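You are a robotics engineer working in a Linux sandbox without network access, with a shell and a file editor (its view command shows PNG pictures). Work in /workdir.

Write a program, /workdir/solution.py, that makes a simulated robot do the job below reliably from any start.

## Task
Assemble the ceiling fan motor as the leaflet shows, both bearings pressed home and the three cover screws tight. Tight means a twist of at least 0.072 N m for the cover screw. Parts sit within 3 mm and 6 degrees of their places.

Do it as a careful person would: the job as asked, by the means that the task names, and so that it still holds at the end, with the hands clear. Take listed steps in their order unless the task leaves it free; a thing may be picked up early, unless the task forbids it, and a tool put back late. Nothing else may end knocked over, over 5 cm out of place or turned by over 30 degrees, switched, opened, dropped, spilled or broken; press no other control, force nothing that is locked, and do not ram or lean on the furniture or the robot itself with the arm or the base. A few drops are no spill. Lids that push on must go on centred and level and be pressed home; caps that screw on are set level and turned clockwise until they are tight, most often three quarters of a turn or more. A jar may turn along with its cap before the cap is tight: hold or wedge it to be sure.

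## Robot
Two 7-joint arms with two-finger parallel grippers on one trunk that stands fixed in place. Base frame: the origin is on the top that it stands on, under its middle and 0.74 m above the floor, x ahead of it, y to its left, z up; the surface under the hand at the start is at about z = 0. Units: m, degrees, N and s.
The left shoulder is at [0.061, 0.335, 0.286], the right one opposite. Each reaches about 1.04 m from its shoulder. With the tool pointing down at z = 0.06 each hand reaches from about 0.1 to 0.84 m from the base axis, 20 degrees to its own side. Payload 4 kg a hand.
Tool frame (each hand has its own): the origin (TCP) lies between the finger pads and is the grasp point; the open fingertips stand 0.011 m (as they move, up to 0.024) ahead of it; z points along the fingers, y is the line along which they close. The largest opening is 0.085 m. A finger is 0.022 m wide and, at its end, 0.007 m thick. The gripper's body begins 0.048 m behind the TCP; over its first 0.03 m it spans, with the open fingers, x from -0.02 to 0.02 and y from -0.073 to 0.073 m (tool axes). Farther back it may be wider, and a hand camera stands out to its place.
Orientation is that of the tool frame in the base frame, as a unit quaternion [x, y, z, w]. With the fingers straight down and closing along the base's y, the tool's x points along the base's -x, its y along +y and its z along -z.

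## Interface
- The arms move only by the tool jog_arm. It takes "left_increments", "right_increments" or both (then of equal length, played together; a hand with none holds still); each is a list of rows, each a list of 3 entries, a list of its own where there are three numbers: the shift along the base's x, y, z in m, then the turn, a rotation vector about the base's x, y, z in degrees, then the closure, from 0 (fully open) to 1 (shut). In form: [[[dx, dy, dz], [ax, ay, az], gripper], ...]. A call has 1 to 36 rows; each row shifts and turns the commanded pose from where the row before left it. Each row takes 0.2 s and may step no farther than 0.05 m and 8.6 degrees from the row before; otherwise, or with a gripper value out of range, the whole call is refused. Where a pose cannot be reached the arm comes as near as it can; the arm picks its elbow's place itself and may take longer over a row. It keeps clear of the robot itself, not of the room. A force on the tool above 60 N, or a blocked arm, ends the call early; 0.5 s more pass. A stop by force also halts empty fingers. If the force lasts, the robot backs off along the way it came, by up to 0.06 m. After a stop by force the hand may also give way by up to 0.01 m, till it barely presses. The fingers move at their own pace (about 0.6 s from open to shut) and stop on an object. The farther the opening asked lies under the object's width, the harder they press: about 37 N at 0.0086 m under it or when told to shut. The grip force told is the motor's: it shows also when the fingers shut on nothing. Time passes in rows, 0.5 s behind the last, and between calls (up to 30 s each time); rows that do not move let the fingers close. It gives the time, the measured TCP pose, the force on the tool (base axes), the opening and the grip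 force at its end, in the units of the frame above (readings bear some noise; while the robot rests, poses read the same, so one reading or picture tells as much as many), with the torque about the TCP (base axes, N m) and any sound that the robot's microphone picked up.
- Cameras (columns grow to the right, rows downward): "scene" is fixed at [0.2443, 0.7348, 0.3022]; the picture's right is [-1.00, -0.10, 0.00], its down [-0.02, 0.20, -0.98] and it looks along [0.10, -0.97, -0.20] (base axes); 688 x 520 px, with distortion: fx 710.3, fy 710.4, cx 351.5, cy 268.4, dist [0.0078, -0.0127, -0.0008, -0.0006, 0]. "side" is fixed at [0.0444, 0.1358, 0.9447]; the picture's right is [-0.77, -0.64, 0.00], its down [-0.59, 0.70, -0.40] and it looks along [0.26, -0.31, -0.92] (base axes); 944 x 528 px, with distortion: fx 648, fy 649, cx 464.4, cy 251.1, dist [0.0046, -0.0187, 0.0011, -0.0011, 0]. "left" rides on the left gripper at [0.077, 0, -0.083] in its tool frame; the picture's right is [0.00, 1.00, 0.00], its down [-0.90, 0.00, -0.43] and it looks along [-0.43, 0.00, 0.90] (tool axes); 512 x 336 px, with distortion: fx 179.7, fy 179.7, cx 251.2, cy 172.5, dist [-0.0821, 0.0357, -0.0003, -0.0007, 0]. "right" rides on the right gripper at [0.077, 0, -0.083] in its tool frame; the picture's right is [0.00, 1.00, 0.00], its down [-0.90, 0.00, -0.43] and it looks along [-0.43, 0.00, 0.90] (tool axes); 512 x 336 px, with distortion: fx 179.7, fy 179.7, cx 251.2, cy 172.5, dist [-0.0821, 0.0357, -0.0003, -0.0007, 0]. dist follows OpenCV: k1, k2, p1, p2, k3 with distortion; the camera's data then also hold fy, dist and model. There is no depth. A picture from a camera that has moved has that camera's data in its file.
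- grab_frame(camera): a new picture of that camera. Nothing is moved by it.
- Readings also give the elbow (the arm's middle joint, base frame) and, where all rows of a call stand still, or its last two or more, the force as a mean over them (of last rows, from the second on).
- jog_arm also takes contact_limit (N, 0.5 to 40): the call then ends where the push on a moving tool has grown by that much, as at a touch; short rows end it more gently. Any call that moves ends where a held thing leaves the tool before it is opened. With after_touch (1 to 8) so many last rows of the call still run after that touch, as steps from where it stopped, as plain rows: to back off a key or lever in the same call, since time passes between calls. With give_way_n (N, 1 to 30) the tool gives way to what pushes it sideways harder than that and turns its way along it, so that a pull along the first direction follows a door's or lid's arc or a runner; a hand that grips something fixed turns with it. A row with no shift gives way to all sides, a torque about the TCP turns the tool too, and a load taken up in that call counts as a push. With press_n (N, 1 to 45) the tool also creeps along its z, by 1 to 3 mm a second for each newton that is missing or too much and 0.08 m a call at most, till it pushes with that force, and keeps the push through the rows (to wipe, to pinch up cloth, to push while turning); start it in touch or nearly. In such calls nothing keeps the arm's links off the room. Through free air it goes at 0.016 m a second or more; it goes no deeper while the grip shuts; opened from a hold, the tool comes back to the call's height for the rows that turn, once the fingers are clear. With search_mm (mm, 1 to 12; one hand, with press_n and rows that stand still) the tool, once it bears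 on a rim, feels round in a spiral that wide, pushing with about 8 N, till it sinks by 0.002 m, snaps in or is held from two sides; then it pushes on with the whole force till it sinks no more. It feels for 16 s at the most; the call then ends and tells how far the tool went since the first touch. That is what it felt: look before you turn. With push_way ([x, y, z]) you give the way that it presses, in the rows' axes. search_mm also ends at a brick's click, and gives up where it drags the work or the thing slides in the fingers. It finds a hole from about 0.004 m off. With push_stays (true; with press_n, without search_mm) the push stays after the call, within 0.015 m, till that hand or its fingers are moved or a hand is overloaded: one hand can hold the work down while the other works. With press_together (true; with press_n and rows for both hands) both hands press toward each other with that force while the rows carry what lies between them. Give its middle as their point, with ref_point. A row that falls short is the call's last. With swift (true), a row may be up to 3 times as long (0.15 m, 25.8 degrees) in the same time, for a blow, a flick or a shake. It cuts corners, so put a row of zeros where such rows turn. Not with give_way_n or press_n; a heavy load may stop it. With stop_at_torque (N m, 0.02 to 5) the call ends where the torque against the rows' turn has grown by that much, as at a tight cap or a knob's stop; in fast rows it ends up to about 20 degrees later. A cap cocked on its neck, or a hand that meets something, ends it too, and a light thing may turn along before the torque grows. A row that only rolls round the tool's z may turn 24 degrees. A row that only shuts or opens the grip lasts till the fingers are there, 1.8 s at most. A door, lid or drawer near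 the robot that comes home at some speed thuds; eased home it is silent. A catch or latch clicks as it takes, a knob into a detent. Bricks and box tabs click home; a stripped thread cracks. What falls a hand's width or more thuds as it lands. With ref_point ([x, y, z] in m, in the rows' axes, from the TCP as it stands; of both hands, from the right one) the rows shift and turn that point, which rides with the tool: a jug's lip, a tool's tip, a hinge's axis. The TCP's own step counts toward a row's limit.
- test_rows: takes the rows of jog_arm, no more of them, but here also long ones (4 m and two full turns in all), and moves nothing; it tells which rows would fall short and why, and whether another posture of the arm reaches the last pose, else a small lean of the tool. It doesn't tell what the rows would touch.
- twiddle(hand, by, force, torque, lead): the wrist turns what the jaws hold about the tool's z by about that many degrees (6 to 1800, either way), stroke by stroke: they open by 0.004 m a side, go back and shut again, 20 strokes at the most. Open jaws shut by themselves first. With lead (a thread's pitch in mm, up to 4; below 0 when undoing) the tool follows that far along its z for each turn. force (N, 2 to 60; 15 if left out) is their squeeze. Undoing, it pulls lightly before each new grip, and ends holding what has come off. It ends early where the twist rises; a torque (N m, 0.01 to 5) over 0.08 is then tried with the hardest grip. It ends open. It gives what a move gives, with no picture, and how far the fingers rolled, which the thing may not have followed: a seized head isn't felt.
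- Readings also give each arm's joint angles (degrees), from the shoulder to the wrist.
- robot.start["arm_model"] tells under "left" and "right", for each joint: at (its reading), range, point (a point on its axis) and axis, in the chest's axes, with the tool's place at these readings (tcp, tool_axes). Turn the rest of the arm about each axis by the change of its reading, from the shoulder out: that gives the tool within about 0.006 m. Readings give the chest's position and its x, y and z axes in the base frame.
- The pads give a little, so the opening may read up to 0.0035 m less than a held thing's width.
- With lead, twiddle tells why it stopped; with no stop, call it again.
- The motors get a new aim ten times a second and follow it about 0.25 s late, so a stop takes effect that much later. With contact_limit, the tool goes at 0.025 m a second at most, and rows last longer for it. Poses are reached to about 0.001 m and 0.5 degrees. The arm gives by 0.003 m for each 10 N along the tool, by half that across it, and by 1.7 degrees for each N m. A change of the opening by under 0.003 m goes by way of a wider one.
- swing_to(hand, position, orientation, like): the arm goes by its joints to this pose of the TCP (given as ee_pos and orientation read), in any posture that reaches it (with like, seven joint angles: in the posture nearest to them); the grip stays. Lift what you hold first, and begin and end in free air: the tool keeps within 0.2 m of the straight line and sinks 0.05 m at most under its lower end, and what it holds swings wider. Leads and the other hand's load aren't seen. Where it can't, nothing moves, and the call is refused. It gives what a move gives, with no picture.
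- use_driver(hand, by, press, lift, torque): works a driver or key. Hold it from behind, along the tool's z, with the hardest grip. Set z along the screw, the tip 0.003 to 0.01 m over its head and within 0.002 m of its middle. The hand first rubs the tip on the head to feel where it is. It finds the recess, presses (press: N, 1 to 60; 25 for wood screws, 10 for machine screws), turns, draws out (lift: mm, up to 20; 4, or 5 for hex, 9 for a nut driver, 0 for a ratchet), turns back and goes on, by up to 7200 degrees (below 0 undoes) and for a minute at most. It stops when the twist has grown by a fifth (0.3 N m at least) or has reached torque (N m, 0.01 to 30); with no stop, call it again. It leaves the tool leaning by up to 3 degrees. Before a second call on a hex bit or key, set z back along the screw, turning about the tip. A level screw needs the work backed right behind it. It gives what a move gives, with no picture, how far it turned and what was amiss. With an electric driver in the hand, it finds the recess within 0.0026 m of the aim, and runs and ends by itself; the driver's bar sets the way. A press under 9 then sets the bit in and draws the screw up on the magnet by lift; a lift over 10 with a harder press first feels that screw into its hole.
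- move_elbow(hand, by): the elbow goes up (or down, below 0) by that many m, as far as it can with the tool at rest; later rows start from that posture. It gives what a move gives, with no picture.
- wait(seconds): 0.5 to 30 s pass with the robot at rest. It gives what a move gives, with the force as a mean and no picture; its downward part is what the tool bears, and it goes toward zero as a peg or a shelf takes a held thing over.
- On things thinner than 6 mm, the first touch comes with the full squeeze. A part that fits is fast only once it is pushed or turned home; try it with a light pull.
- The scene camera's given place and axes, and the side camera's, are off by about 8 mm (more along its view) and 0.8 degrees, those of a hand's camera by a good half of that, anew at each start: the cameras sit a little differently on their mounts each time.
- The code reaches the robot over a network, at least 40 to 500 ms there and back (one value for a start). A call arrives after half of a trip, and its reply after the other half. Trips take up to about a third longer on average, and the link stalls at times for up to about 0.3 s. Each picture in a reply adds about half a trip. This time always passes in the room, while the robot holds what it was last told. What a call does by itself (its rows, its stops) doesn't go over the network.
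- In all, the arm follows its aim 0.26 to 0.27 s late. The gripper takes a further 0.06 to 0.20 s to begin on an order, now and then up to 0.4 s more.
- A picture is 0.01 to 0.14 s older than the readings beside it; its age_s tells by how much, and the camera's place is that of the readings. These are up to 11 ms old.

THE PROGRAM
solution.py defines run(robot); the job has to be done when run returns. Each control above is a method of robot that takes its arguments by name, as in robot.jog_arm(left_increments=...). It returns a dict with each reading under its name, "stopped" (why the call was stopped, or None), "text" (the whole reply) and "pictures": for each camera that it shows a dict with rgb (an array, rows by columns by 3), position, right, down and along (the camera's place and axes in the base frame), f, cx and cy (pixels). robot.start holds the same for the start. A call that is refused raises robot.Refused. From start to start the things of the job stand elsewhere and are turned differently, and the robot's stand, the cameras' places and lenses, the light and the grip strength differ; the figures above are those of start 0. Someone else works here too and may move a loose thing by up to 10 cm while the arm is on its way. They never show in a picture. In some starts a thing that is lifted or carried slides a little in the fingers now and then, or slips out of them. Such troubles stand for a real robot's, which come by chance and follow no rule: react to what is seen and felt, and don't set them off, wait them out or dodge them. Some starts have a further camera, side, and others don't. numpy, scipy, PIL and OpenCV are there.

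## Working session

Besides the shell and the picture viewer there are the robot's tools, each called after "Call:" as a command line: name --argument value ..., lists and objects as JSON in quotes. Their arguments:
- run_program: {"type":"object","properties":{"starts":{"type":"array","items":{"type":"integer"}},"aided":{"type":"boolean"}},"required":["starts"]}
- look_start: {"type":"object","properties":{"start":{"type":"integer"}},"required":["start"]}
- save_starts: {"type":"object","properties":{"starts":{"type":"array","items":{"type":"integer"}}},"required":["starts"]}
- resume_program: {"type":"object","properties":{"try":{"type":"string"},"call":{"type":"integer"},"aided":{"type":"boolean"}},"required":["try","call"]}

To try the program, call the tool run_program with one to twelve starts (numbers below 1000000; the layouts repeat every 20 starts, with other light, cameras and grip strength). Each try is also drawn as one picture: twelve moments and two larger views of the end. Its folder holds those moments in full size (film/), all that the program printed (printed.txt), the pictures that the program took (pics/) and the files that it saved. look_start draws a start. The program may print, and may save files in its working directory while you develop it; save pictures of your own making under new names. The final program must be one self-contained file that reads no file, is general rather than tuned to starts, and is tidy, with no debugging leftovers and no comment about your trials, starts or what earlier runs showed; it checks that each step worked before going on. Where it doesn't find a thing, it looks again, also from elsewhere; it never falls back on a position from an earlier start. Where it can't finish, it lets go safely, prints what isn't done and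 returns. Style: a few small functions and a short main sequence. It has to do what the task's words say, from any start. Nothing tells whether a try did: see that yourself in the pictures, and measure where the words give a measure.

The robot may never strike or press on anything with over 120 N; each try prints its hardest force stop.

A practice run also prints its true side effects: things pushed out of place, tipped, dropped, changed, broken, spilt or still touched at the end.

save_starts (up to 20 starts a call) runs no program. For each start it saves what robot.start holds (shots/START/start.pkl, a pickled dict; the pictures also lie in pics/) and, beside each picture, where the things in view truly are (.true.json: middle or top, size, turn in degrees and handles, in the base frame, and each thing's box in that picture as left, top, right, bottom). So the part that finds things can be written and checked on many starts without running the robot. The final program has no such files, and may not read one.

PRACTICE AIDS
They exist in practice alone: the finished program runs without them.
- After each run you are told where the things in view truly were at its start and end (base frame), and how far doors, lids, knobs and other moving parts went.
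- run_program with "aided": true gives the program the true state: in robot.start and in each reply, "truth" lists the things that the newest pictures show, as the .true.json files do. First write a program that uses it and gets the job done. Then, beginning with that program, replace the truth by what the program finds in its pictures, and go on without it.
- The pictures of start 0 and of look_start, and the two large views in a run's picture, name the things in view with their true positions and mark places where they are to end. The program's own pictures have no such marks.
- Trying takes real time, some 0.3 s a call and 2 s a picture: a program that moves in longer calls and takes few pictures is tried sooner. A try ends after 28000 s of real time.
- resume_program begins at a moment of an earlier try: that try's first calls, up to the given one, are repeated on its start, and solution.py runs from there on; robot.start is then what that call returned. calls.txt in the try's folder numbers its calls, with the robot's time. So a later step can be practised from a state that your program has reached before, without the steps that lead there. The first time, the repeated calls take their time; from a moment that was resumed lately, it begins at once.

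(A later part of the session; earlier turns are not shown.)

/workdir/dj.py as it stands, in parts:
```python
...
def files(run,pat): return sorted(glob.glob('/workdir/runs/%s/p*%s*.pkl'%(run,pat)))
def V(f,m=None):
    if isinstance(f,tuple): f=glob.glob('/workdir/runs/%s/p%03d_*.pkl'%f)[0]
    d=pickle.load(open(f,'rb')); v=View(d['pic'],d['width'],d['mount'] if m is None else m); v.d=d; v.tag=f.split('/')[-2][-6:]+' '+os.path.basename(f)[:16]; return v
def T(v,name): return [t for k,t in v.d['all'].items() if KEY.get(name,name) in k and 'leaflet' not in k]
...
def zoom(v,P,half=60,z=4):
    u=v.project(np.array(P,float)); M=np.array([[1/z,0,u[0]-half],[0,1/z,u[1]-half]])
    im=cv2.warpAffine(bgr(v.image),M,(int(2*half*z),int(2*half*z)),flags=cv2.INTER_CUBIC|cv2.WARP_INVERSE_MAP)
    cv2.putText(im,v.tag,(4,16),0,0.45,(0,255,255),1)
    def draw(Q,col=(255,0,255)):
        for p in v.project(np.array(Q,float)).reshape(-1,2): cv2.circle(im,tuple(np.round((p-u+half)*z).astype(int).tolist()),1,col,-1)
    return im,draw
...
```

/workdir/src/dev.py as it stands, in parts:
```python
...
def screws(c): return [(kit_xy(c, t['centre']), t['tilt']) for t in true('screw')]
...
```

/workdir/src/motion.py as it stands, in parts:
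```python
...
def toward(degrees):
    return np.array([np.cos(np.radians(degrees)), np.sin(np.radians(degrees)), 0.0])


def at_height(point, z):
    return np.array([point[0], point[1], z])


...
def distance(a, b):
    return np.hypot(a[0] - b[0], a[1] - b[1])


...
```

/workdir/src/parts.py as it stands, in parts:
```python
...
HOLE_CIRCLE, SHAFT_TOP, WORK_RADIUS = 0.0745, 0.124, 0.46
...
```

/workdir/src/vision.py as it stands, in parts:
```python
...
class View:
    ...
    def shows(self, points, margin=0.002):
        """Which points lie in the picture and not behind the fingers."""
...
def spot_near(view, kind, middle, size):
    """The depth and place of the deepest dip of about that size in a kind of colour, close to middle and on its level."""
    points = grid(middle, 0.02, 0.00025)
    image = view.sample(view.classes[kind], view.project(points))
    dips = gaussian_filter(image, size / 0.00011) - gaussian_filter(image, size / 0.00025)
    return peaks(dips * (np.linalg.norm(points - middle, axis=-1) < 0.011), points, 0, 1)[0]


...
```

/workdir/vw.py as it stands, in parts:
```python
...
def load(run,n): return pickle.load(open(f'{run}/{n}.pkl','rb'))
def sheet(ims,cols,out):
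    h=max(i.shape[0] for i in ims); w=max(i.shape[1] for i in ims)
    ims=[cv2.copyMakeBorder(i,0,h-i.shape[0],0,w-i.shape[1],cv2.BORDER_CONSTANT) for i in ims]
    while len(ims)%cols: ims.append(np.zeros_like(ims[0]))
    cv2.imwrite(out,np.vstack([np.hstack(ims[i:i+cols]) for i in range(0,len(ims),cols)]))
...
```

```bash
cd /workdir && cat src/vision.py src/parts.py
```

```text
CAMERA_IN_TOOL = np.array([0.077, 0.0, -0.083])
CAMERA_AXES = turn('y', -25.5) * turn('z', 90)
LEVEL = Rot.identity()
LIGHTER, REDDER = np.array([1.0, 0, 0]), np.array([0, 1.0, -0.4])


def ramp(value, low, high):
    return np.clip((value - low) / (high - low), 0, 1)


def colour_classes(image):
    """For each kind of surface, how much each pixel looks like it."""
    red, green, blue = np.moveaxis(cv2.GaussianBlur(image, (0, 0), 0.6), -1, 0)
    greenness = (green - np.maximum(red, blue)) / (green + 10)
    warmth, hue = (red - blue) / (red + 10), (green - blue) / np.maximum(red - blue, 1)
    table = ramp(greenness, 0.015, 0.07)
    ruddy = ramp(-greenness, 0.12, 0.28) * ramp(-hue, -0.5, -0.42)
    grey = (1 - table) * ramp(greenness, -0.26, -0.16)
    return dict(table=table, thing=1 - table, grey=grey, coloured=1 - grey, ruddy=ruddy, other=1 - ruddy,
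                greenness=greenness, warmth=warmth, light=np.log(image.mean(-1) + 5), wood=ramp(warmth, 0.25, 0.4) * ramp(hue, 0.42, 0.5),
                yellow=ramp(warmth, 0.62, 0.74) * ramp(hue, 0.48, 0.56))


class View:
    """A picture of the hand camera. mount is the camera's true place and turn relative to its given ones."""

    def __init__(self, picture, opening, mount):
        self.image = picture['rgb'].astype(np.float32)
        self.classes = colour_classes(self.image)
        self.tones = self.image @ np.float32([[0.33, 1.2, 0], [0.34, -1.2, 0.8], [0.33, 0, -0.8]])
        self.given_pos = np.array(picture['position'])
        self.given_rot = Rot.from_matrix(np.array([picture['right'], picture['down'], picture['along']]).T)
        self.tool_rot = self.given_rot * CAMERA_AXES.inv()
        self.tool_pos = self.given_pos - self.tool_rot.apply(CAMERA_IN_TOOL)
        self.focal = np.array([picture['f'], picture.get('fy', picture['f'])])
        self.middle = np.array([picture['cx'], picture['cy']])
        self.lens = picture.get('dist', np.zeros(5))
        self.opening, self.mount = opening, mount

    @property
    def eye(self):
        return self.given_pos + self.given_rot.apply(self.mount[:3])

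    def project(self, points):
        local = (points - self.eye) @ (self.given_rot * Rot.from_rotvec(self.mount[3:])).as_matrix()
        depth = np.maximum(local[..., 2], 1e-3)
        x, y = local[..., 0] / depth, local[..., 1] / depth
        k1, k2, p1, p2 = self.lens[:4]
        r2 = x * x + y * y
        gain = 1 + r2 * (k1 + k2 * r2)
        return self.middle + self.focal * np.stack([x * gain + 2 * p1 * x * y + p2 * (r2 + 2 * x * x),
                                                    y * gain + 2 * p2 * x * y + p1 * (r2 + 2 * y * y)], -1)

    def shows(self, points, margin=0.002):
        """Which points lie in the picture and not behind the fingers."""
        pixels = self.project(points)
        seen = np.all((pixels > 3) & (pixels < np.array(self.image.shape[1::-1]) - 4), -1)
        eye, local = ((p - self.tool_pos) @ self.tool_rot.as_matrix() for p in (self.eye, points))
        for face in (0.011, 0.0, -0.011):
            share = (eye[0] - face) / np.maximum(eye[0] - local[..., 0], 1e-6)
            side = abs(eye[1] + share * (local[..., 1] - eye[1])) - self.opening / 2
            back = fingertip(self.opening) + margin - eye[2] - share * (local[..., 2] - eye[2])
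            finger = (back > 0) & (side > -margin) & (side < 0.009 + margin + 0.6 * back)
            seen &= ~((share < 1) & (finger | (back > 0.058)))
        return seen

    def sample(self, image, pixels):
        pixels = np.clip(pixels, -1e3, 1e4).astype(np.float32)
        return cv2.remap(image, pixels[..., 0], pixels[..., 1], cv2.INTER_CUBIC, borderMode=cv2.BORDER_REPLICATE)


def grid(middle, half, step):
    """Level points round middle, rows along x and columns along y."""
    offsets = np.arange(-round(half / step), round(half / step) + 1) * step
    return middle + np.stack(np.meshgrid(offsets, offsets, [0.0], indexing='ij'), -1)[:, :, 0]


def band_scores(views, bands, points):
    """At each grid point, how well the rings (inner, outer, height, kind of surface) round it match the pictures."""
    step = points[1, 0, 0] - points[0, 0, 0]
    product = 1.0
    for inner, outer, height, kind in bands:
        radius = np.linalg.norm(grid(np.zeros(3), outer + step, step), axis=-1)
        kernel = np.float32(ramp(radius, inner - step / 2, inner + step / 2) * ramp(-radius, -outer - step / 2, -outer + step / 2))
        match = weight = 0.0
        for view in views:
            raised = points + UP * height
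            seen = view.shows(raised, 0.004) * ramp((view.eye[2] - raised[..., 2]) / np.linalg.norm(raised - view.eye, axis=-1), 0.4, 0.8) ** 2
            match, weight = match + seen * view.sample(view.classes[kind], view.project(raised)), weight + seen
        match, weight = (cv2.filter2D(np.float32(m), -1, kernel / kernel.sum(), borderType=cv2.BORDER_CONSTANT) for m in (match, weight))
        share = np.clip(match, 0, None) / np.maximum(weight, 0.25)
        product = product * (0.25 + 0.75 * share if kind == 'table' else share)
    return product


def peaks(scores, points, apart, count):
    """The best places as (score, point), none within apart of a better one."""
    scores, found = scores.copy(), []
    for _ in range(count):
        best = np.unravel_index(scores.argmax(), scores.shape)
        found.append((scores[best], points[best]))
        scores[np.linalg.norm(points - points[best], axis=-1) < apart] = -np.inf
    return found


def spot_near(view, kind, middle, size):
    """The depth and place of the deepest dip of about that size in a kind of colour, close to middle and on its level."""
    points = grid(middle, 0.02, 0.00025)
    image = view.sample(view.classes[kind], view.project(points))
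    dips = gaussian_filter(image, size / 0.00011) - gaussian_filter(image, size / 0.00025)
    return peaks(dips * (np.linalg.norm(points - middle, axis=-1) < 0.011), points, 0, 1)[0]


def changes(before, after, points):
    """At each grid point, how much two views from one pose differ, beyond a slight shift and a change of shade."""
    old, new = (gaussian_filter(np.log(view.sample(view.image, view.project(points)).clip(0) + 20), (1, 1, 0)) for view in (before, after))
    new = new - gaussian_filter(new - old, (15, 15, 0))
    excess = np.maximum(new - grey_dilation(old, (3, 3, 1)), grey_erosion(old, (3, 3, 1)) - new).clip(0)
    return gaussian_filter(np.linalg.norm(excess, axis=-1), 2) * before.shows(points, 0.004) * after.shows(points, 0.004)


def circle_points(radius, height, count):
    angles = np.linspace(0, 2 * np.pi, count, endpoint=False)
    return np.stack([radius * np.cos(angles), radius * np.sin(angles), np.full(count, height)], -1)


def find_edges(view, pos, rot, circle, reach):
    """Follows a circle of a part; gives its points, the edges found near them, their normals and strengths.

    A circle is (radius, height, change), change being how the colour goes on crossing it outward, or None for any way.
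    """
    radius, height, change = circle
    local = circle_points(radius, height, int(np.clip(radius * 2400, 32, 120)))
    world = pos + rot.apply(local)
    pixels = view.project(world)
    along = np.roll(pixels, -1, 0) - np.roll(pixels, 1, 0)
    along /= np.linalg.norm(along, axis=1, keepdims=True) + 1e-9
    across = along[:, ::-1] * [-1, 1]
    offsets = np.arange(-reach - 0.5, reach + 0.51, 0.25)
    lines = pixels[:, None] + across[:, None] * offsets[:, None]
    profile = sum(view.sample(view.tones, lines + along[:, None] * shift) for shift in (-0.7, 0, 0.7)) / 3
    slope = profile[:, 4:] - profile[:, :-4]
    slope = np.linalg.norm(slope, axis=-1) if change is None else slope @ change
    best, each = slope.argmax(1), np.arange(len(slope))
    keep = (best > 0) & (best < slope.shape[1] - 1) & view.shows(world)
    best = np.clip(best, 1, slope.shape[1] - 2)
    before, peak, after = (slope[each, best + i] for i in (-1, 0, 1))
    where = offsets[best + 2] + 0.125 * (before - after) / np.minimum(before - 2 * peak + after, -1e-6)
    keep &= peak > 3
    return local[keep], (pixels + across * where[:, None])[keep], across[keep], ramp(peak[keep], 0, 16)


def fit_circles(views, circles, pos, rot, play, reaches=(3, 2, 1.5), mount_play=0.0):
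    """Moves a part till its circles lie on edges in the views; gives its place, its turn and the share of points that fit.

    play holds the expected error of the first guess along each free way, as rows of shift and turn.
    With mount_play the camera's mount is fitted too.
    """
    play, mount = np.atleast_2d(play), views[0].mount
    first_mount, values = mount.copy(), np.zeros(len(play) + (6 if mount_play else 0))

    def place(values):
        if mount_play:
            mount[:] = first_mount + values[-6:] * mount_play * np.repeat([1, 2], 3)
        change = values[:len(play)] @ play
        return pos + change[:3], Rot.from_rotvec(change[3:]) * rot

    def misses(values):
        p, r = place(values)
        return np.concatenate([np.sum((view.project(p + r.apply(local)) - edge) * normal, 1) for view, (local, edge, normal, _) in marks])

    for reach in reaches:
        marks = [(view, [np.concatenate(column) for column in zip(*(find_edges(view, *place(values), c, reach) for c in circles))])
                 for view in views]
        strength = np.concatenate([mark[3] for _, mark in marks])
        if len(strength) < 8:
            return pos, rot, 0.0
        scale = reach / 4
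        values = least_squares(lambda v: np.r_[np.sqrt(strength) * np.arctan(misses(v) / scale) * scale / 0.5, v], values, max_nfev=12).x
    p, r = place(values)
    possible = sum(view.shows(p + r.apply(circle_points(c[0], c[1], int(np.clip(c[0] * 2400, 32, 120))))).sum()
                   for view in views for c in circles)
    return p, r, np.sum(strength * (abs(misses(values)) < 0.6)) / max(possible, 1)


def slack(shift, rise=0.0, tilt=0.0):
    """Play of a part that stands on something: sideways, up and down, and in its tilt."""
    rows = np.diag([shift, shift, rise, np.radians(tilt), np.radians(tilt), 0])
    return rows[rows.any(1)]


@dataclass(eq=False)
class Part:
    """A round part: how it looks (bands, circles), how it is held (width to aside) and how it goes in (entry to push).

    Heights on the part are counted from its foot; entry, inside and seat are heights of that foot over the table.
    """
    name: str
    radius: float
    height: float
    bands: list
    circles: list
    width: float = 0.0
    opening: float = 0.0
    pinch: float = 0.0
    aside: float = 0.0
    entry: float = 0.0
    inside: float = 0.0
    seat: float = 0.0
    push: float = 10.0

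    @property
    def small(self):
        return self.bands is SMALL_BANDS


SMALL_BANDS = [(0.008, 0.015, 0.009, 'thing'), (0.024, 0.036, 0.003, 'table'), (0.024, 0.03, 0.003, 'table')]
LOWER = Part('lower cover', 0.1, 0.036,
             [(0, 0.044, 0.005, 'grey'), (0.066, 0.081, 0.036, 'grey'), (0.085, 0.094, 0.022, 'wood'), (0.112, 0.13, 0, 'table')],
             [(0.0831, 0.0356, None), (0.0463, 0.005, None), (0.0657, 0.0342, None), (0.0569, 0.027, None)])
BLACK = Part('small black bearing', 0.016, 0.01, SMALL_BANDS,
             [(0.0135, 0.01, LIGHTER), (0.0085, 0.01, -LIGHTER), (0.0161, 0.0097, -2 * REDDER), (0.0059, 0.0097, 2 * REDDER)],
             width=0.032, opening=0.052, pinch=0.0045, entry=0.014, inside=0.012, seat=0.008)
RING = Part('rotor ring', 0.064, 0.018, [(0.053, 0.062, 0.017, 'grey'), (0, 0.038, 0, 'table'), (0.074, 0.09, 0, 'table')],
            [(0.0639, 0.0168, -2 * REDDER - 0.3 * LIGHTER), (0.0513, 0.0166, 2 * REDDER + 0.3 * LIGHTER)],
            width=0.0137, opening=0.032, pinch=0.0015, aside=0.0575, entry=0.036, inside=0.0357, seat=0.027)
STATOR = Part('stator', 0.05, 0.115,
              [(0.024, 0.043, 0.04, 'ruddy'), (0, 0.016, 0.04, 'other'), (0.052, 0.064, 0.036, 'other'), (0.075, 0.09, 0, 'table')],
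              [(0.046, 0.0385, -REDDER), (0.023, 0.0379, REDDER), (0.0501, 0.0337, None), (0.0073, 0.1146, None)],
              width=0.015, opening=0.045, pinch=0.08, entry=0.03, inside=0.013, seat=0.009)
RED = Part('large red bearing', 0.0175, 0.011, SMALL_BANDS, [(0.015, 0.011, -REDDER), (0.0099, 0.011, REDDER)],
           width=0.035, opening=0.055, pinch=0.002, entry=0.124, inside=0.118, seat=0.054)
UPPER = Part('upper cover', 0.084, 0.042, [(0.024, 0.064, 0.018, 'ruddy'), (0.066, 0.082, 0.005, 'thing'), (0.092, 0.108, 0, 'table')],
             [(0.0846, 0.0038, -REDDER), (0.0421, 0.0223, LIGHTER), (0.0466, 0.0215, -LIGHTER), (0.0083, 0.0416, LIGHTER)],
             width=0.043, opening=0.066, pinch=0.028, entry=0.096, inside=0.042, seat=0.036)
SEAL = Part('dust seal', 0.016, 0.01, SMALL_BANDS, [(0.0158, 0.0097, None), (0.008, 0.0097, LIGHTER + REDDER)],
            width=0.032, opening=0.052, pinch=0.002, entry=0.124, inside=0.118, seat=0.078)
SCREW = Part('screw', 0.0045, 0.016, [], [(0.0042, 0.014, np.array([0, 1.0, 1.0]))],
             width=0.009, opening=0.022, entry=0.0405, inside=0.0385, seat=0.035, push=3.5)
DRIVER = Part('screwdriver', 0.014, 0.157, [(0, 0.009, z, 'yellow') for z in (0.095, 0.125, 0.152)], [],
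              width=0.026, opening=0.05, pinch=0.107, entry=0.041, inside=0.037, seat=0.004)
HOLE_CIRCLE, SHAFT_TOP, WORK_RADIUS = 0.0745, 0.124, 0.46
BLOCK_AWAY, BLOCK_TOP, SLOTS, SLOT_DEPTH = 0.145, 0.041, (0.045, 0.015, -0.015), 0.008


def sightings(views, part, middle, half, step, count=4):
    """The likeliest places of a part within half of middle, on the level of middle."""
    points = grid(middle, half + max(band[1] for band in part.bands), step)
    scores = band_scores(views, part.bands, points) * (np.linalg.norm(points - middle, axis=-1) < half)
    return [pos for score, pos in peaks(scores, points, 1.8 * part.radius, count) if score > (0.3 if part.radius < 0.02 and part is not DRIVER else 0.1)]


def small_kind(view, pos):
    """Tells the two bearings and the seal apart by their faces."""
    def mean(image, radius, height):
        return view.sample(image, view.project(pos + circle_points(radius, height, 40))[None]).mean()

    if mean(view.classes['ruddy'], 0.0125, 0.011) > 0.35:
        return RED
    light = view.tones[..., 0].copy()
    round_it = mean(light, 0.026, 0) * mean(light, 0.0143, 0.01) * mean(light, 0.0068, 0.01)
    return BLACK if mean(light, 0.011, 0.01) ** 3 < 0.85 * round_it else SEAL


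def stator_pose(views, pos):
    """The stator may lean on its stub: its coils give a first guess, the end of its shaft a better one."""
    height = 0.039
    circles = [(radius, z - height, change) for radius, z, change in STATOR.circles]
    coils, rot, _ = fit_circles(views, circles[:2], pos + UP * height, LEVEL, slack(0.004, 0.006, 12), (6, 5, 4))
    coils, rot, _ = fit_circles(views, circles[:3], coils, rot, slack(0.002, 0.002, 5), (3, 2, 2))
    length = STATOR.height - height
    ends = grid(coils + length * rot.apply(UP), 0.021, 0.001)
    ends[..., 2] = coils[2] + np.sqrt(np.maximum(length ** 2 - np.sum((ends - coils)[..., :2] ** 2, -1), 0))
    scores = band_scores(views, [(0, 0.006, 0, 'grey'), (0.009, 0.012, 0, 'coloured')], ends)[13:-13, 13:-13]
    score, end = peaks(scores, ends[13:-13, 13:-13], 0.006, 1)[0]
    coils, rot, quality = fit_circles(views, circles, coils, tipped_to(end - coils) if score > 0.3 else rot, slack(0.002, 0.002, 2))
    return coils - height * rot.apply(UP), rot, quality


def measure(views, part, guess, half):
    """The place and turn of a part that lies on the table within half of guess, or None."""
    for pos in sightings(views, part, at_height(guess, 0), half, 0.001 if part.small else 0.002):
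        if part is STATOR:
            pos, rot, quality = stator_pose(views, pos)
        elif part.small and small_kind(views[0], pos) is not part:
            continue
        else:
            pos, rot, quality = fit_circles(views, part.circles, pos, LEVEL, slack(0.003), (6, 4, 3, 2, 1.5)[part.small:])
        if quality > 0.28:
            return pos, rot


def hole_angle(views, pos, rot, height, tone):
    """The bearing of one of a cover's three screw holes, which show as dips of tone along their circle."""
    points = np.stack([pos + rot.apply(circle_points(HOLE_CIRCLE + d, height, 3600)) for d in (-0.001, 0, 0.001)])
    dips = counts = 0
    for view in views:
        level = np.log(np.maximum(view.sample(view.tones, view.project(points)) @ tone, 0).mean(0) + 10)
        seen = gaussian_filter1d(1.0 * view.shows(points[1]), 40, mode='wrap') > 0.98
        dips = dips + seen * (gaussian_filter1d(level, 40, mode='wrap') - gaussian_filter1d(level, 13, mode='wrap'))
        counts = counts + seen
    dips = dips / np.maximum(counts, 1)
    best = np.sqrt(np.maximum(dips, 0)).reshape(3, -1).sum(0).argmax()
    near = (best + np.arange(-20, 21) + 1200 * np.arange(3)[:, None]) % 3600
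    clear = (counts[near].min(1) > 0) & (dips[near].max(1) > 0.05)
    if not clear.any():
        raise Trouble('the screw holes do not show')
    return (best - 20 + dips[near].argmax(1)[clear].mean()) / 10


def fit_holder(view, slots):
    """The screwdriver's hole in the block, in line with the three empty screw holes that lie near slots."""
    first, middle, last = (spot_near(view, 'light', slot, 0.00125)[1] for slot in slots)
    if abs(distance(first, last) - 0.06) > 0.002 or distance(first + last, 2 * middle) > 0.002:
        raise Trouble('the holes in the block do not show')
    return (first + middle + last) / 3 + 0.063 * toward(bearing_of(last - first))


def fit_tip(view, reach):
    """The screwdriver's tip in the tool frame, where its dark end stands out against the wood of the block."""
    points = grid(UP * reach, 0.018, 0.0005)
    pixels = view.project(view.tool_pos + points @ view.tool_rot.as_matrix().T)
    light = gaussian_filter(view.sample(view.classes['light'], pixels), (1.5, 2.5))
    edge = np.roll(light, -2, 0) - np.roll(light, 2, 0)
    edge -= np.maximum(np.roll(edge, 12, 1), np.roll(edge, -12, 1))
    strength, end = peaks(edge[12:-12, 30:-30], points[12:-12, 30:-30], 0, 1)[0]
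    if strength < 0.04:
        raise Trouble('the tip of the screwdriver does not show')
    return end - [0.001, 0.0006, 0]


def fit_lying(view, spot):
    """The ground under the head of a screw near spot, seen from above, and the way it points, or None if it stands."""
    points, pattern = grid(spot + UP * 0.004, 0.06, 0.0004), grid(np.zeros(3), 0.018, 0.0004)
    image, fits = -view.sample(view.classes['greenness'], view.project(points)), []
    for heading in [None, *range(0, 360, 4)]:
        along, across = pattern @ toward(heading or 0), abs(pattern @ toward((heading or 0) + 90))
        shape = np.hypot(along, across) < 0.0047
        if heading is not None:
            shape = shape & (abs(along) < 0.003) | (abs(along - 0.007) < 0.007) & (across < 0.0025)
        scores = cv2.matchTemplate(image, gaussian_filter(np.float32(shape), 2), cv2.TM_CCOEFF_NORMED)
        fits.append((*peaks(scores, points[45:-45, 45:-45], 0, 1)[0], heading))
    score, head, heading = max(fits, key=lambda fit: fit[0])
    if score < 0.6:
        raise Trouble('the stray screw is not to be seen')
    return at_height(head, 0), heading
```

```bash
cd /workdir && cat src/dev.py src/main_dev.py src/main_drop.py t33.py ed.py rs.sh st.sh lg.sh dj.py; ls runs | tail -5
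```

```text
import pickle, time, sys, functools, traceback
TRUTH = {}; LOG = open('log.txt', 'w', buffering=1); COUNT = [0]; CELL = [None]
np.set_printoptions(precision=4, suppress=True, linewidth=200)
def log(*a):
    print('%6.1f' % (CELL[0].reading['t'] if CELL[0] else 0), *a, file=LOG)
def say(*a):
    print(*a); log('>>>', *a)
def callers(n=3):
    out = []; f = sys._getframe(2)
    while f and len(out) < n:
        if not f.f_code.co_name.startswith(('<', '_', 'spy')): out.append(f.f_code.co_name)
        f = f.f_back
    return out
def note(r):
    ts = r.get('truth') or []
    if any(t['name'] == 'cover screw' for t in ts):
        for k in [k for k in TRUTH if k.startswith('cover screw')]: del TRUTH[k]
    for i, t in enumerate(ts): TRUTH[t['name'] + (str(i) if t['name'] == 'cover screw' else '')] = t
KEY = {'small black bearing': 'black bear', 'rotor ring': 'rotor', 'stator': 'wound', 'large red bearing': 'red bear', 'upper cover': 'upper', 'dust seal': 'seal', 'lower cover': 'lower', 'screw': 'cover screw', 'screwdriver': 'screwdr'}
def true(name):
    return [t for k, t in TRUTH.items() if KEY.get(name, name) in k and 'leaflet' not in k]
def versus(part, pos, rot):
    ts = true(part.name)
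    if not ts: return ''
    mid = pos + rot.apply(UP) * part.height / 2
    t = min(ts, key=lambda t: np.linalg.norm(mid - t['centre']))
    return 'err %s tilt %.1f/%s' % (np.round(1000 * (mid - t['centre']), 1), tilt_of(rot), t['tilt'])
class Spy:
    def __init__(self, robot): self._r = robot; self.calls = 0
    def __getattr__(self, name):
        f = getattr(self._r, name)
        if name in ('start', 'Refused'): return f
        def spy(**k):
            r = f(**k); self.calls += 1; c = CELL[0]
            if name != 'test_rows': note(r)
            if name in ('wait', 'grab_frame') and r.get('heard'): log('#%d' % self.calls, name, "[0, 0, 0] {'heard': '%s'}" % r['heard'])
            if name == 'grab_frame':
                COUNT[0] += 1; tag = 'p%03d_%s' % (COUNT[0], '_'.join(n for n in callers(5) if n not in ('look', 'look_at'))[:40])
                pickle.dump({'pic': r['pictures'][k['camera']], 'pos': c.pos, 'quat': c.rot.as_quat(), 'width': c.width, 'all': dict(TRUTH), 'mount': c.mount.copy(), 'held': c.held, 'centre': c.centre, 'kit': c.kit}, open(tag + '.pkl', 'wb'))
                log('#%d' % self.calls, tag)
            elif name not in ('test_rows', 'wait') and (r.get('stopped') or r.get('heard') or set(k) & {'press_n', 'by'}):
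                log('#%d' % self.calls, '/'.join(callers(4)[1:]), ' '.join('%s=%s' % (a[:6], b) for a, b in k.items() if 'incr' not in a and a not in ('push_way', 'hand')), r['right_ee_pos'], 'F', r['right_contact_force'], 'T', r['right_ft_torque'], 'w', r['right_grip_width'], (r.get('stopped') or '').split(';')[0].replace('the force on the tool changed by as much as was asked', 'touch').replace(' (right hand)', '').replace('stopped in ', '')[:170],
                    {a: b for a, b in r.items() if not a.startswith(('left', 'right', 'chest', 'stopped')) and a not in ('t', 'text', 'pictures', 'truth')})
            return r
        return spy
def traced(owner, name, show):
    f = owner[name] if isinstance(owner, dict) else getattr(owner, name)
    def spy(*a, **k):
        try: r = f(*a, **k)
        except Trouble as e:
            log(name, 'TROUBLE', e)
            raise
        log(name, show(r, *a, **k)); return r
    if isinstance(owner, dict): owner[name] = spy
    else: setattr(owner, name, spy)
G = globals()
traced(G, 'fit_circles', lambda r, v, c, p, *a, **k: '%s shift %s tilt %.1f q %.2f' % (callers(1), np.round(1000 * (r[0] - p), 1), tilt_of(r[1]), r[2]))
traced(G, 'find', lambda r, c, part: '%s %s %s' % (part.name, r[0], versus(part, *r)))
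traced(G, 'look_in_hand', lambda r, c, part: '%s held %s %s w %.4f %s' % (part.name, np.round(1000 * c.held[0], 1), np.round(c.held[1].apply(UP), 3), c.width, versus(part, c.foot, c.rot * c.held[1])))
traced(G, 'pick', lambda r, c, part, *a, **k: '%s hand roll %d tilt %d' % (part.name, wrap(heading_of(c.rot) - c.azimuth(c.pos)), tilt_of(c.rot)))
traced(G, 'insert', lambda r, c, part, t, u: part.name)
traced(G, 'press', lambda r, *a, **k: 'excess %.4f' % r)
traced(G, 'view_motor', lambda r, c, *a, **k: '%s %s yaws %s' % (c.centre, versus(LOWER, c.centre, LEVEL), [t['yaw'] for t in true('lower') + true('upper')]))
traced(G, 'view_shaft', lambda r, c: 'shaft off %s holes %.1f true %s' % (np.round(1000 * (r - at_height(c.centre, SHAFT_TOP)), 1), c.holes, [t['yaw'] for t in true('lower')]))
traced(G, 'hole_angle', lambda r, *a: '%.2f off %.2f' % (r, wrap(r - (CELL[0].holes or 0), 120)))
traced(G, 'calibrate', lambda r, c: '%s mount %s %s' % (versus(LOWER, c.centre, LEVEL), np.round(1000 * c.mount[:3], 1), np.round(np.degrees(c.mount[3:]), 2)))
traced(Cell, 'aim', lambda r, c, p: 'miss %s' % np.round(1000 * (c.foot - p), 1))
_sink = Cell.sink
def sink(c, *a, **k):
    r = _sink(c, *a, **k)
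    if c.held: log('   sunk: foot', c.foot, 'F', c.reading['right_contact_force'], 'T', c.reading['right_ft_torque'])
    return r
Cell.sink = sink
traced(G, 'find_screw', lambda r, c, v: '%s %s' % (r, versus(SCREW, r, LEVEL)))
traced(G, 'pinch_screw', lambda r, c, *a: 'held %s w %.4f' % (np.round(1000 * c.held[0], 1), c.width))
def nearest_screw(p):
    return [(t['centre'], t['tilt']) for t in sorted(true('screw'), key=lambda t: distance(t['centre'], p))[:1]]
traced(G, 'check_screw', lambda r, c, n: 'seen %.2f %s %s %s' % (*r, versus(SCREW, hole_at(c, n, SCREW.seat), LEVEL), nearest_screw(hole_at(c, n, 0))))
def kit_xy(c, p):
    d = np.subtract(p, c.centre)
    return [int(1000 * d @ toward(c.kit)), int(1000 * d @ toward(c.kit + 90)), int(1000 * p[2])]
def screws(c): return [(kit_xy(c, t['centre']), t['tilt']) for t in true('screw')]
def in_hand(c):
    if not c.robot.start.get('truth'): return ''
    note(c.robot.grab_frame(camera='right'))
    return [(np.round(1000 * c.rot.inv().apply(t['centre'] - c.pos - c.bias), 1), t['tilt']) for t in sorted(true('screw'), key=lambda t: np.linalg.norm(t['centre'] - c.pos))[:1]]
traced(G, 'find_stray', lambda r, c: '%s %s' % (kit_xy(c, r), screws(c)))
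traced(G, 'grab', lambda r, c, o: 'w %.4f roll %d tilt %d %s' % (c.width, wrap(heading_of(c.rot) - c.azimuth(c.pos)), tilt_of(c.rot), in_hand(c)))
traced(G, 'lay_down', lambda r, c, s, h: 'heading %d tilt %d' % (heading_of(h), tilt_of(h)))
traced(G, 'fit_lying', lambda r, v, s: 'off %s heading %s true %s' % (np.round(1000 * (r[0] - s)[:2], 1), r[1], [(np.round(1000 * (np.array(p) - r[0] - 0.0059 * (r[1] is not None) * toward(r[1] or 0)), 1), t) for p, t in nearest_screw(r[0])]))
traced(G, 'recover_screw', lambda r, c, n: 'done')
traced(G, 'fit_holder', lambda r, *a: '%s' % r)
traced(G, 'take_driver', lambda r, c: 'held %s w %.4f' % (np.round(1000 * c.held[0], 1), c.width))
traced(G, 'feel_tip', lambda r, c: 'held %s w %.4f true mid %s' % (np.round(1000 * c.held[0], 1), c.width, [np.round(1000 * c.rot.inv().apply(t['centre'] - c.pos - c.bias), 1) for t in true('screwdriver')]))
def peek(c):
    if not c.robot.start.get('truth'): return ''
    note(c.robot._r.grab_frame(camera='right')); c.robot.calls += 1
    d = true('screwdriver'); sc = sorted(true('screw'), key=lambda t: distance(t['centre'], c.foot))[:1]
    return 'mid %s screw %s' % (d and np.round(1000 * c.rot.inv().apply(d[0]['centre'] - c.pos - c.bias), 1), [(np.round(1000 * (t['centre'] - at_height(c.foot, 0))).tolist(), t['yaw'], t['tilt']) for t in sc])
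traced(G, 'stroke', lambda r, c, p: 'z %s off %s rose %d tip %s j7 %d %s' % (np.round([1000 * f[2] for f, _ in r[0]], 1), np.round(1000 * (np.mean([f for f, _ in r[0]], 0) - p)[:2], 1), bool(r[1]), np.round(1000 * c.held[0], 1), c.reading['right_joint angles'][6], peek(c)))
traced(G, 'snug', lambda r, c: '%s T %s %s' % (r, c.reading['right_ft_torque'], peek(c)))
traced(G, 'find_recess', lambda r, c, n: '%s holes %.1f %s' % (r, c.holes, [(np.round(1000 * (r - p)[:2], 1), t) for p, t in nearest_screw(r)]))
traced(G, 'touch', lambda r, c, l: '%.1f' % (1000 * r))
traced(G, 'close_on', lambda r, c, part, goal, *a: '%s miss %s w %.4f grip %s' % (part.name, np.round(1000 * (c.foot - goal), 1), c.width, c.reading['right_grip_force']))
traced(G, 'set_down', lambda r, c, part: part.name)
_init = Cell.__init__
def init(c, robot):
    _init(c, robot); CELL[0] = c
Cell.__init__ = init
_work, T0 = work, time.time()
def work(cell, step, part):
    name = [s[0] for s in STEPS if s[1] is step][0]
    def logged(cell):
        try: step(cell)
        except Trouble as e:
            log('TROUBLE in', name, ':', e); print('[%s]' % name, end=' '); raise
    ok = _work(cell, logged, part)
    log('=====', name, ok, cell.sound, 'call', cell.robot.calls, 'real', round(time.time() - T0))
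    state = {k: v for k, v in vars(cell).items() if k not in ('robot', 'reading', 'idle_arm', 'before')}
    for k in ('guesses', 'obstacles'): state[k] = {getattr(a, 'name', a): b for a, b in state[k].items()}
    pickle.dump(state, open('state%02d.pk' % [s[0] for s in STEPS].index(name), 'wb'))
    return ok

def restore(robot, path):
    cell = Cell.__new__(Cell); CELL[0] = cell
    cell.robot, cell.reading = robot, robot.start
    state = pickle.load(open(path, 'rb'))
    parts = {p.name: p for p in (LOWER, BLACK, RING, STATOR, RED, UPPER, SEAL, SCREW, DRIVER)}
    for k in ('guesses', 'obstacles'): state[k] = {parts.get(a, a): b for a, b in state[k].items()}
    cell.looks = 8; vars(cell).update(state)
    return cell
def show(c, tag, pic=True):
    r = c.reading
    if pic: note(c.robot._r.grab_frame(camera='right'))
    d = true('screwdriver'); sc = sorted(true('screw'), key=lambda t: distance(t['centre'], c.foot))[:1]
    say('%5.1f %s foot' % (r['t'], tag), np.round(1000 * (c.foot - [*c.aimed[:2], 0]), 1), 'j7', r['right_joint angles'][6], 'F', r['right_contact_force'], 'T', r['right_ft_torque'],
        'mid', d and np.round(1000 * c.rot.inv().apply(d[0]['centre'] - c.pos - c.bias), 1), [(t['centre'][2], t['yaw'], t['tilt']) for t in sc], (r['stopped'] or '')[:60], r.get('heard') or '')


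_run = run
def run(robot):
    try: _run(Spy(robot))
    except Exception: say(traceback.format_exc()[-600:])
    say('t', CELL[0].reading['t'], 'real', round(time.time() - T0))


def quick_motor(cell):
    survey(cell)
    views = view_motor(cell, LOWER.circles)
    cell.holes = hole_angle(views, cell.centre, LEVEL, LOWER.height, LIGHTER)
    def cover(cell):
        place(cell, UPPER, cell.centre, cell.holes + np.array([0, 120, 240]))
    STEPS.append(('cover', cover, UPPER))
    work(cell, cover, UPPER)
    cell.motor_is((LOWER.radius, 0.045), (0.067, 0.058), (0.022, 0.078), (0.01, SHAFT_TOP))
    view_motor(cell, UPPER.circles, UPPER.seat, 0.075)
    cell.holes = cell.kit + 180 + wrap(cell.holes - cell.kit - 180, 120)
    cell.variation = 0


def drop_one(cell, number, rng):
    lean, along, swivel = (-15, 0.001, 0) if number else (-4, 0.006, 180)
    cell.before = kit_views(cell)
    foot, hand = find_screw(cell, cell.before[-1]), facing(cell.kit + 90, lean)
    cell.move(foot - hand.apply([along, 0, 0.165]), hand)
    goal, back = foot + UP * 0.014 - hand.apply([along, 0, 0.0216]), -hand.apply(UP)
    cell.opening = SCREW.opening
    cell.move(goal + 0.025 * back, hand)
    close_on(cell, SCREW, goal, hand, back)
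    cell.hold(SCREW, foot, LEVEL)
    cell.rise(0.014)
    far = rng.random() < 0.5
    cell.move(cell.pos + (0.1 if far else rng.uniform(0.0, 0.08)) * back, step=0.02)
    if far:
        goal, hand = cell.choose(upright_poses(cell.held, hole_at(cell, number, SCREW.seat), [cell.holes + 120 * number + swivel - cell.kit - 90]), None, 0.045, 'motor')
        poses = cell.route(goal + UP * 0.045, hand)
        cell.play(cell.rows(poses[:int(len(poses) * rng.uniform(0.3, 1))], 0.021))
    where = cell.foot
    cell.release(0.014); cell.rest(8); cell.rise(0.05)
    return where


def run(robot):
    cell = Cell(Spy(robot))
    rng = np.random.default_rng(SEED + int(1e4 * abs(robot.start['right_ee_pos'][0] + robot.start['right_contact_force'][0] + robot.start['left_contact_force'][1])))
    try:
        quick_motor(cell)
        for number in range(3):
            try:
                where = drop_one(cell, number, rng)
            except Trouble as e:
                say('trouble', e); cell.release(0.022); cell.rise(0.1); where = cell.foot
            log('DROP', kit_xy(cell, where))
            for cell.variation in (0, 30, -30):
                try:
                    set_screw(cell, number); say(number, 'ok', cell.reading['t']); break
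                except (Trouble, cell.robot.Refused) as e:
                    say(number, 'Trouble', e); free_hand(cell, SCREW)
            else: break
            cell.variation = 0
    except Exception: say(traceback.format_exc()[-600:])
SEED = 1
from dj import *
import re
exec(open('/workdir/src/cell.py').read()); exec(open('/workdir/src/job.py').read()); exec(open('/workdir/src/screws.py').read()); exec(open('/workdir/src/stray.py').read())
def cases(run):
  for d in sorted(glob.glob('/workdir/runs/%s_*'%run)):
    r=os.path.basename(d); fs=files(r,'kit_views'); before=None; n=-1
    for i in range(0,len(fs)-2,3):
        if 'drop_one' in fs[i]: before=fs[i:i+3]; n+=1; first=True
        elif 'find_stray' in fs[i] and all('find_stray' in f for f in fs[i:i+3]) and first:
            first=False
            yield r,n,[V(f) for f in before],[V(f) for f in fs[i:i+3]]
def setup(n,B):
    c=Cell.__new__(Cell); c.centre=B[0].d['centre']; c.kit=B[0].d['kit']; c.obstacles={}; c.holes=0; outline_kit(c,n); return c
def kxy(c,p): return (int(1000*(p-c.centre)@toward(c.kit)),int(1000*(p-c.centre)@toward(c.kit+90)),int(1000*p[2]))
if __name__=='__main__':
  ims=[]
  for r,n,B,A in cases(sys.argv[1]):
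    c=setup(n,B)
    tb=[np.array(t['centre']) for t in T(B[2],'screw')]; ta=[(np.array(t['centre']),t['tilt']) for v in A for t in T(v,'screw')]
    slot=min(tb,key=lambda p:distance(p,c.in_kit(BLOCK_AWAY,SLOTS[n])))
    new=[(p,t) for p,t in ta if all(np.linalg.norm(p-q)>0.003 for q in tb)]
    points=grid(c.in_kit(0.03, 0.07), 0.2, 0.001)
    for x, y, radius, top in c.obstacles['motor'] + c.obstacles['block']:
        points[..., 2] = np.maximum(points[..., 2], top * (np.hypot(points[..., 0] - x, points[..., 1] - y) < radius))
    P=points+UP*0.004; maps=[]
    for b,a in zip(B,A):
        m=changes(b,a,P)*(np.linalg.norm(a.project(P)-a.project(at_height(slot,0.046)),axis=-1)>5)*((P-c.centre)@toward(c.kit)<0.19); maps.append(m)
    tot=sum(maps); pk=peaks(tot,points,0.015,2)
    idx=lambda q:np.unravel_index(np.linalg.norm((points-q)[...,:2],axis=-1).argmin(),tot.shape)
    print(r[4:],n,[(kxy(c,p),t) for p,t in new[-1:]],*['%.2f %s %s err %d |'%(s,np.round([m[idx(q)] for m in maps],2),kxy(c,q),1000*distance(q,new[-1][0]) if new else -1) for s,q in pk])
def sub(path, old, new, count=1):
    path = '/workdir/src/%s.py' % path
    s = open(path).read()
    assert old in s, (path, old)
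    open(path, 'w').write(s.replace(old, new, count))
def between(path, a, b, new):
    path = '/workdir/src/%s.py' % path
    s = open(path).read()
    i = s.index(a); j = s.index(b, i) if b else len(s)
    open(path, 'w').write(s[:i] + new + s[j:])
#!/bin/bash
# rs.sh run start [range]: rescue summary
sed -n '/DROP/,$p' runs/$1_start$2/log.txt | grep -E "^ *[0-9.]+ (DROP|find_stray|grab|lay_down|fit_lying|recover_screw d|check_screw|>>>|set_down|   sunk|#[0-9]+ .*(thud|left the tool|blocked))" | grep -v "grab_frame" | sed 's/array//g; s/  */ /g; s/ T \[[^]]*\]//; s/sunk: foot \[[^ ]* *[^ ]* *[^ ]* \([0-9.]*\) *\] F.*/~\1/' | awk '{ if ($2 ~ /^~/) {printf "%s ", $2} else print }' | cut -c1-200 | sed -n "${3:-1,60}p"
#!/bin/bash
# st.sh run start [range] : driver phase summary; plain strokes are shown as dots
sed -n '/===== set screw 3/,$p' runs/$1_start$2/log.txt | grep -E "^ *[0-9.]+ (find_recess|stroke|snug|touch|feel_tip|TROUBLE|=====|insert|set_down)" | sed 's/stroke z //; s/screw \[(\[/s /; s/\.0,/,/g; s/\.0\]/]/g; s/)\]$//; s/  */ /g; s/rose 0 //; s/True call.*//; s/ j7 [-0-9]*//' | cut -c1-150 | awk -v all="$4" '{ if (all=="" && $0 ~ /^ ?[0-9.]+ \[[0-9.]+ [0-9.]+ [0-9.]+ [0-9.]+ ?\] off/ && prev) {printf "%s ", $5; d=1} else { if (d) print ""; d=0; print; }; prev = ($0 ~ /^ ?[0-9.]+ \[[0-9.]+ [0-9.]+ [0-9.]+ [0-9.]+ ?\] off/) }' | sed -n "${3:-1,60}p"
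#!/bin/bash
# lg.sh run start from to [n]
grep -v "^ *[0-9.]* aim\|TROUBLE in\|text: t\|fit_circles \['\(view_motor\|screws_near\|stator_pose\|measure\)" runs/$1_start$2/log.txt | sed -n "/$3/,/$4/p" | sed 's/_logged.*//; s/ {}$//; s/move\/sink\/sink contac=/sink /' | cut -c1-${6:-190} | head -${5:-60}
import sys,glob,pickle,os,time
for f in ('motion','vision','parts'): exec(open('/workdir/src/%s.py'%f).read())
from vw import sheet
np.set_printoptions(precision=4,suppress=True,linewidth=170)
KEY = {'small black bearing': 'black bear', 'rotor ring': 'rotor', 'stator': 'wound', 'large red bearing': 'red bear', 'upper cover': 'upper', 'dust seal': 'seal', 'lower cover': 'lower', 'screw': 'cover screw', 'screwdriver': 'screwdr'}
def files(run,pat): return sorted(glob.glob('/workdir/runs/%s/p*%s*.pkl'%(run,pat)))
def V(f,m=None):
    if isinstance(f,tuple): f=glob.glob('/workdir/runs/%s/p%03d_*.pkl'%f)[0]
    d=pickle.load(open(f,'rb')); v=View(d['pic'],d['width'],d['mount'] if m is None else m); v.d=d; v.tag=f.split('/')[-2][-6:]+' '+os.path.basename(f)[:16]; return v
def T(v,name): return [t for k,t in v.d['all'].items() if KEY.get(name,name) in k and 'leaflet' not in k]
def bgr(a): return np.clip(a,0,255).astype(np.uint8)[...,::-1].copy()
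def full(v):
    im=bgr(v.image); cv2.putText(im,v.tag,(4,16),0,0.5,(0,255,255),1); return im
def zoom(v,P,half=60,z=4):
    u=v.project(np.array(P,float)); M=np.array([[1/z,0,u[0]-half],[0,1/z,u[1]-half]])
    im=cv2.warpAffine(bgr(v.image),M,(int(2*half*z),int(2*half*z)),flags=cv2.INTER_CUBIC|cv2.WARP_INVERSE_MAP)
    cv2.putText(im,v.tag,(4,16),0,0.45,(0,255,255),1)
    def draw(Q,col=(255,0,255)):
        for p in v.project(np.array(Q,float)).reshape(-1,2): cv2.circle(im,tuple(np.round((p-u+half)*z).astype(int).tolist()),1,col,-1)
    return im,draw
def held(v):
    R=Rot.from_quat(v.d['quat']); return v.tool_pos+R.apply(v.d['held'][0]), R*v.d['held'][1]
if __name__=='__main__':
    sheet([full(V((a.split(':')[0],int(n)))) for a in sys.argv[2:] for n in a.split(':')[1].split(',')],int(sys.argv[1]),'/workdir/v/a.png')
026_start31
026_start35
026_start5
026_start7
026_start8
```

```bash
cd /workdir && cat > t34.py <<'EOF'
from dj import *
exec(open('/workdir/src/cell.py').read()); exec(open('/workdir/src/job.py').read()); exec(open('/workdir/src/screws.py').read())
# paleness of empty and filled holes in steep views
res={0:[],1:[]}
for run in ('023','026'):
  for d in sorted(glob.glob('/workdir/runs/%s_*'%run)):
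    r=os.path.basename(d)
    try: st=pickle.load(open(sorted(glob.glob(d+'/state*.pk'))[-1],'rb'))
    except Exception as e: continue
    if st['holes'] is None: continue
    for f in files(r,'view_motor_fit_upper')+files(r,'view_motor_tighten')+files(r,'view_motor_fit_seal')+files(r,'view_motor_quick_motor')[2:]:
        v=V(f)
        if not T(v,'upper cover') or distance(T(v,'upper cover')[0]['centre'],v.d['centre'])>0.01: continue
        for n in range(3):
            p=at_height(v.d['centre'],0.049)+HOLE_CIRCLE*toward(st['holes']+120*n)
            if not v.shows(p[None],0.008)[0]: continue
            steep=np.degrees(np.arccos((v.eye-p)[2]/np.linalg.norm(v.eye-p)))
            if steep>22: continue
            filled=any(distance(t['centre'],p)<0.006 for t in T(v,'screw'))
            s,h=spot_near(v,'warmth',p,0.0025)
            res[int(filled)].append((s,1000*distance(h,p),steep,np.linalg.norm(v.eye-p)))
for k in res:
    a=np.array(res[k]); print(k,len(a)); print(np.percentile(a,[0,5,50,95,100],axis=0))
EOF
python t34.py; grep -h "check_screw" runs/026_*/log.txt | grep -v "^ *[0-9.]* #" | cut -c1-150 | head -60
```

```text
0 121
[[ 0.0256  0.      3.1118  0.2153]
 [ 0.0386  1.75    9.0663  0.2192]
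 [ 0.0676  8.0506 15.3142  0.2331]
 [ 0.1584 10.9829 21.4595  0.2452]
 [ 0.1681 10.9915 21.9161  0.2538]]
1 125
[[ 0.0832  0.25    8.358   0.2161]
 [ 0.0946  0.5     9.6052  0.2219]
 [ 0.1483  1.75   16.0942  0.2366]
 [ 0.1724  4.0302 21.5077  0.2461]
 [ 0.1791  5.5057 21.9301  0.2507]]
 376.7 check_screw seen 0.08 [2.  0.8] err [ 0.7 -0.8  0. ] tilt 0.0/0 [([0.285, -0.078, 0.043], 0)]
 657.9 check_screw seen 0.12 [-2.2  2. ] err [ 1.2 -0.7  0. ] tilt 0.0/0 [([0.396, -0.143, 0.043], 0)]
 895.5 check_screw seen 0.18 [-0.2  1.2] err [0.6 0.4 0. ] tilt 0.0/0 [([0.397, -0.015, 0.043], 0)]
 446.5 check_screw TROUBLE the screw does not stand in its hole
 425.4 check_screw seen 0.13 [3. 0.] err [-0.3  1.1  0. ] tilt 0.0/0 [([0.286, -0.13, 0.043], 0)]
 617.1 check_screw seen 0.14 [-1.  1.] err [0.2 0.2 0. ] tilt 0.0/0 [([0.397, -0.194, 0.043], 0)]
 416.1 check_screw TROUBLE the screw does not stand in its hole
 594.2 check_screw seen 0.09 [1.7 0.7] err [0.9 1.3 0. ] tilt 0.0/0 [([0.471, -0.35, 0.043], 0)]
 888.3 check_screw TROUBLE the screw does not stand in its hole
 384.4 check_screw seen 0.13 [2.  2.7] err [-0.4 -0.   0. ] tilt 0.0/0 [([0.47, -0.348, 0.043], 0)]
 413.7 check_screw seen 0.10 [3.  0.3] err [ 0.2 -0.9  0. ] tilt 0.0/0 [([0.286, -0.08, 0.043], 0)]
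 647.3 check_screw seen 0.10 [-1.2  1.5] err [ 0.6 -1.9  0. ] tilt 0.0/0 [([0.397, -0.144, 0.043], 0)]
 482.1 check_screw seen 0.06 [ 2.5 -0.8] err [0.5 0.5 0. ] tilt 0.0/0 [([0.287, -0.08, 0.043], 0)]
 710.8 check_screw seen 0.12 [-0.7  2.3] err [ 1.1 -1.3  0. ] tilt 0.0/0 [([0.398, -0.143, 0.043], 0)]
 965.6 check_screw seen 0.15 [-2.   1.2] err [ 2.5 -0.3  0. ] tilt 0.0/0 [([0.397, -0.015, 0.043], 0)]
 428.1 check_screw TROUBLE the screw does not stand in its hole
```

```bash
cd /workdir && cat > t34.py <<'EOF'
from dj import *
exec(open('/workdir/src/cell.py').read()); exec(open('/workdir/src/job.py').read()); exec(open('/workdir/src/screws.py').read())
def cases():
 for run in ('023',):
  for d in sorted(glob.glob('/workdir/runs/%s_*'%run)):
    r=os.path.basename(d)
    try: st=pickle.load(open(sorted(glob.glob(d+'/state*.pk'))[-1],'rb'))
    except Exception as e: continue
    if st['holes'] is None: continue
    for f in files(r,'view_motor_fit_upper')+files(r,'view_motor_tighten')+files(r,'view_motor_fit_seal'):
        v=V(f)
        if not T(v,'upper cover') or distance(T(v,'upper cover')[0]['centre'],v.d['centre'])>0.01: continue
        for n in range(3):
            p=at_height(v.d['centre'],0.049 if 'seal' not in f else 0.044)+HOLE_CIRCLE*toward(st['holes']+120*n)
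            if not v.shows(p[None],0.008)[0]: continue
            steep=np.degrees(np.arccos((v.eye-p)[2]/np.linalg.norm(v.eye-p)))
            if steep>15: continue
            sc=[t for t in T(v,'screw') if distance(t['centre'],p)<0.008]
            yield v,p,sc
if __name__=='__main__':
  ims={0:[],1:[]}; seen=set()
  for v,p,sc in cases():
    key=(v.tag[:6],bool(sc))
    if key in seen: continue
    seen.add(key)
    im,draw=zoom(v,p,16,6); s,h=spot_near(v,'warmth',p,0.0025); draw(h); cv2.putText(im,'%.2f'%s,(4,180),0,0.5,(0,255,255),1); ims[int(bool(sc))].append(im)
  sheet(ims[0][:12]+ims[1][:12],6,'/workdir/v/a.png')
EOF
python t34.py
```

```text
(no output)
```

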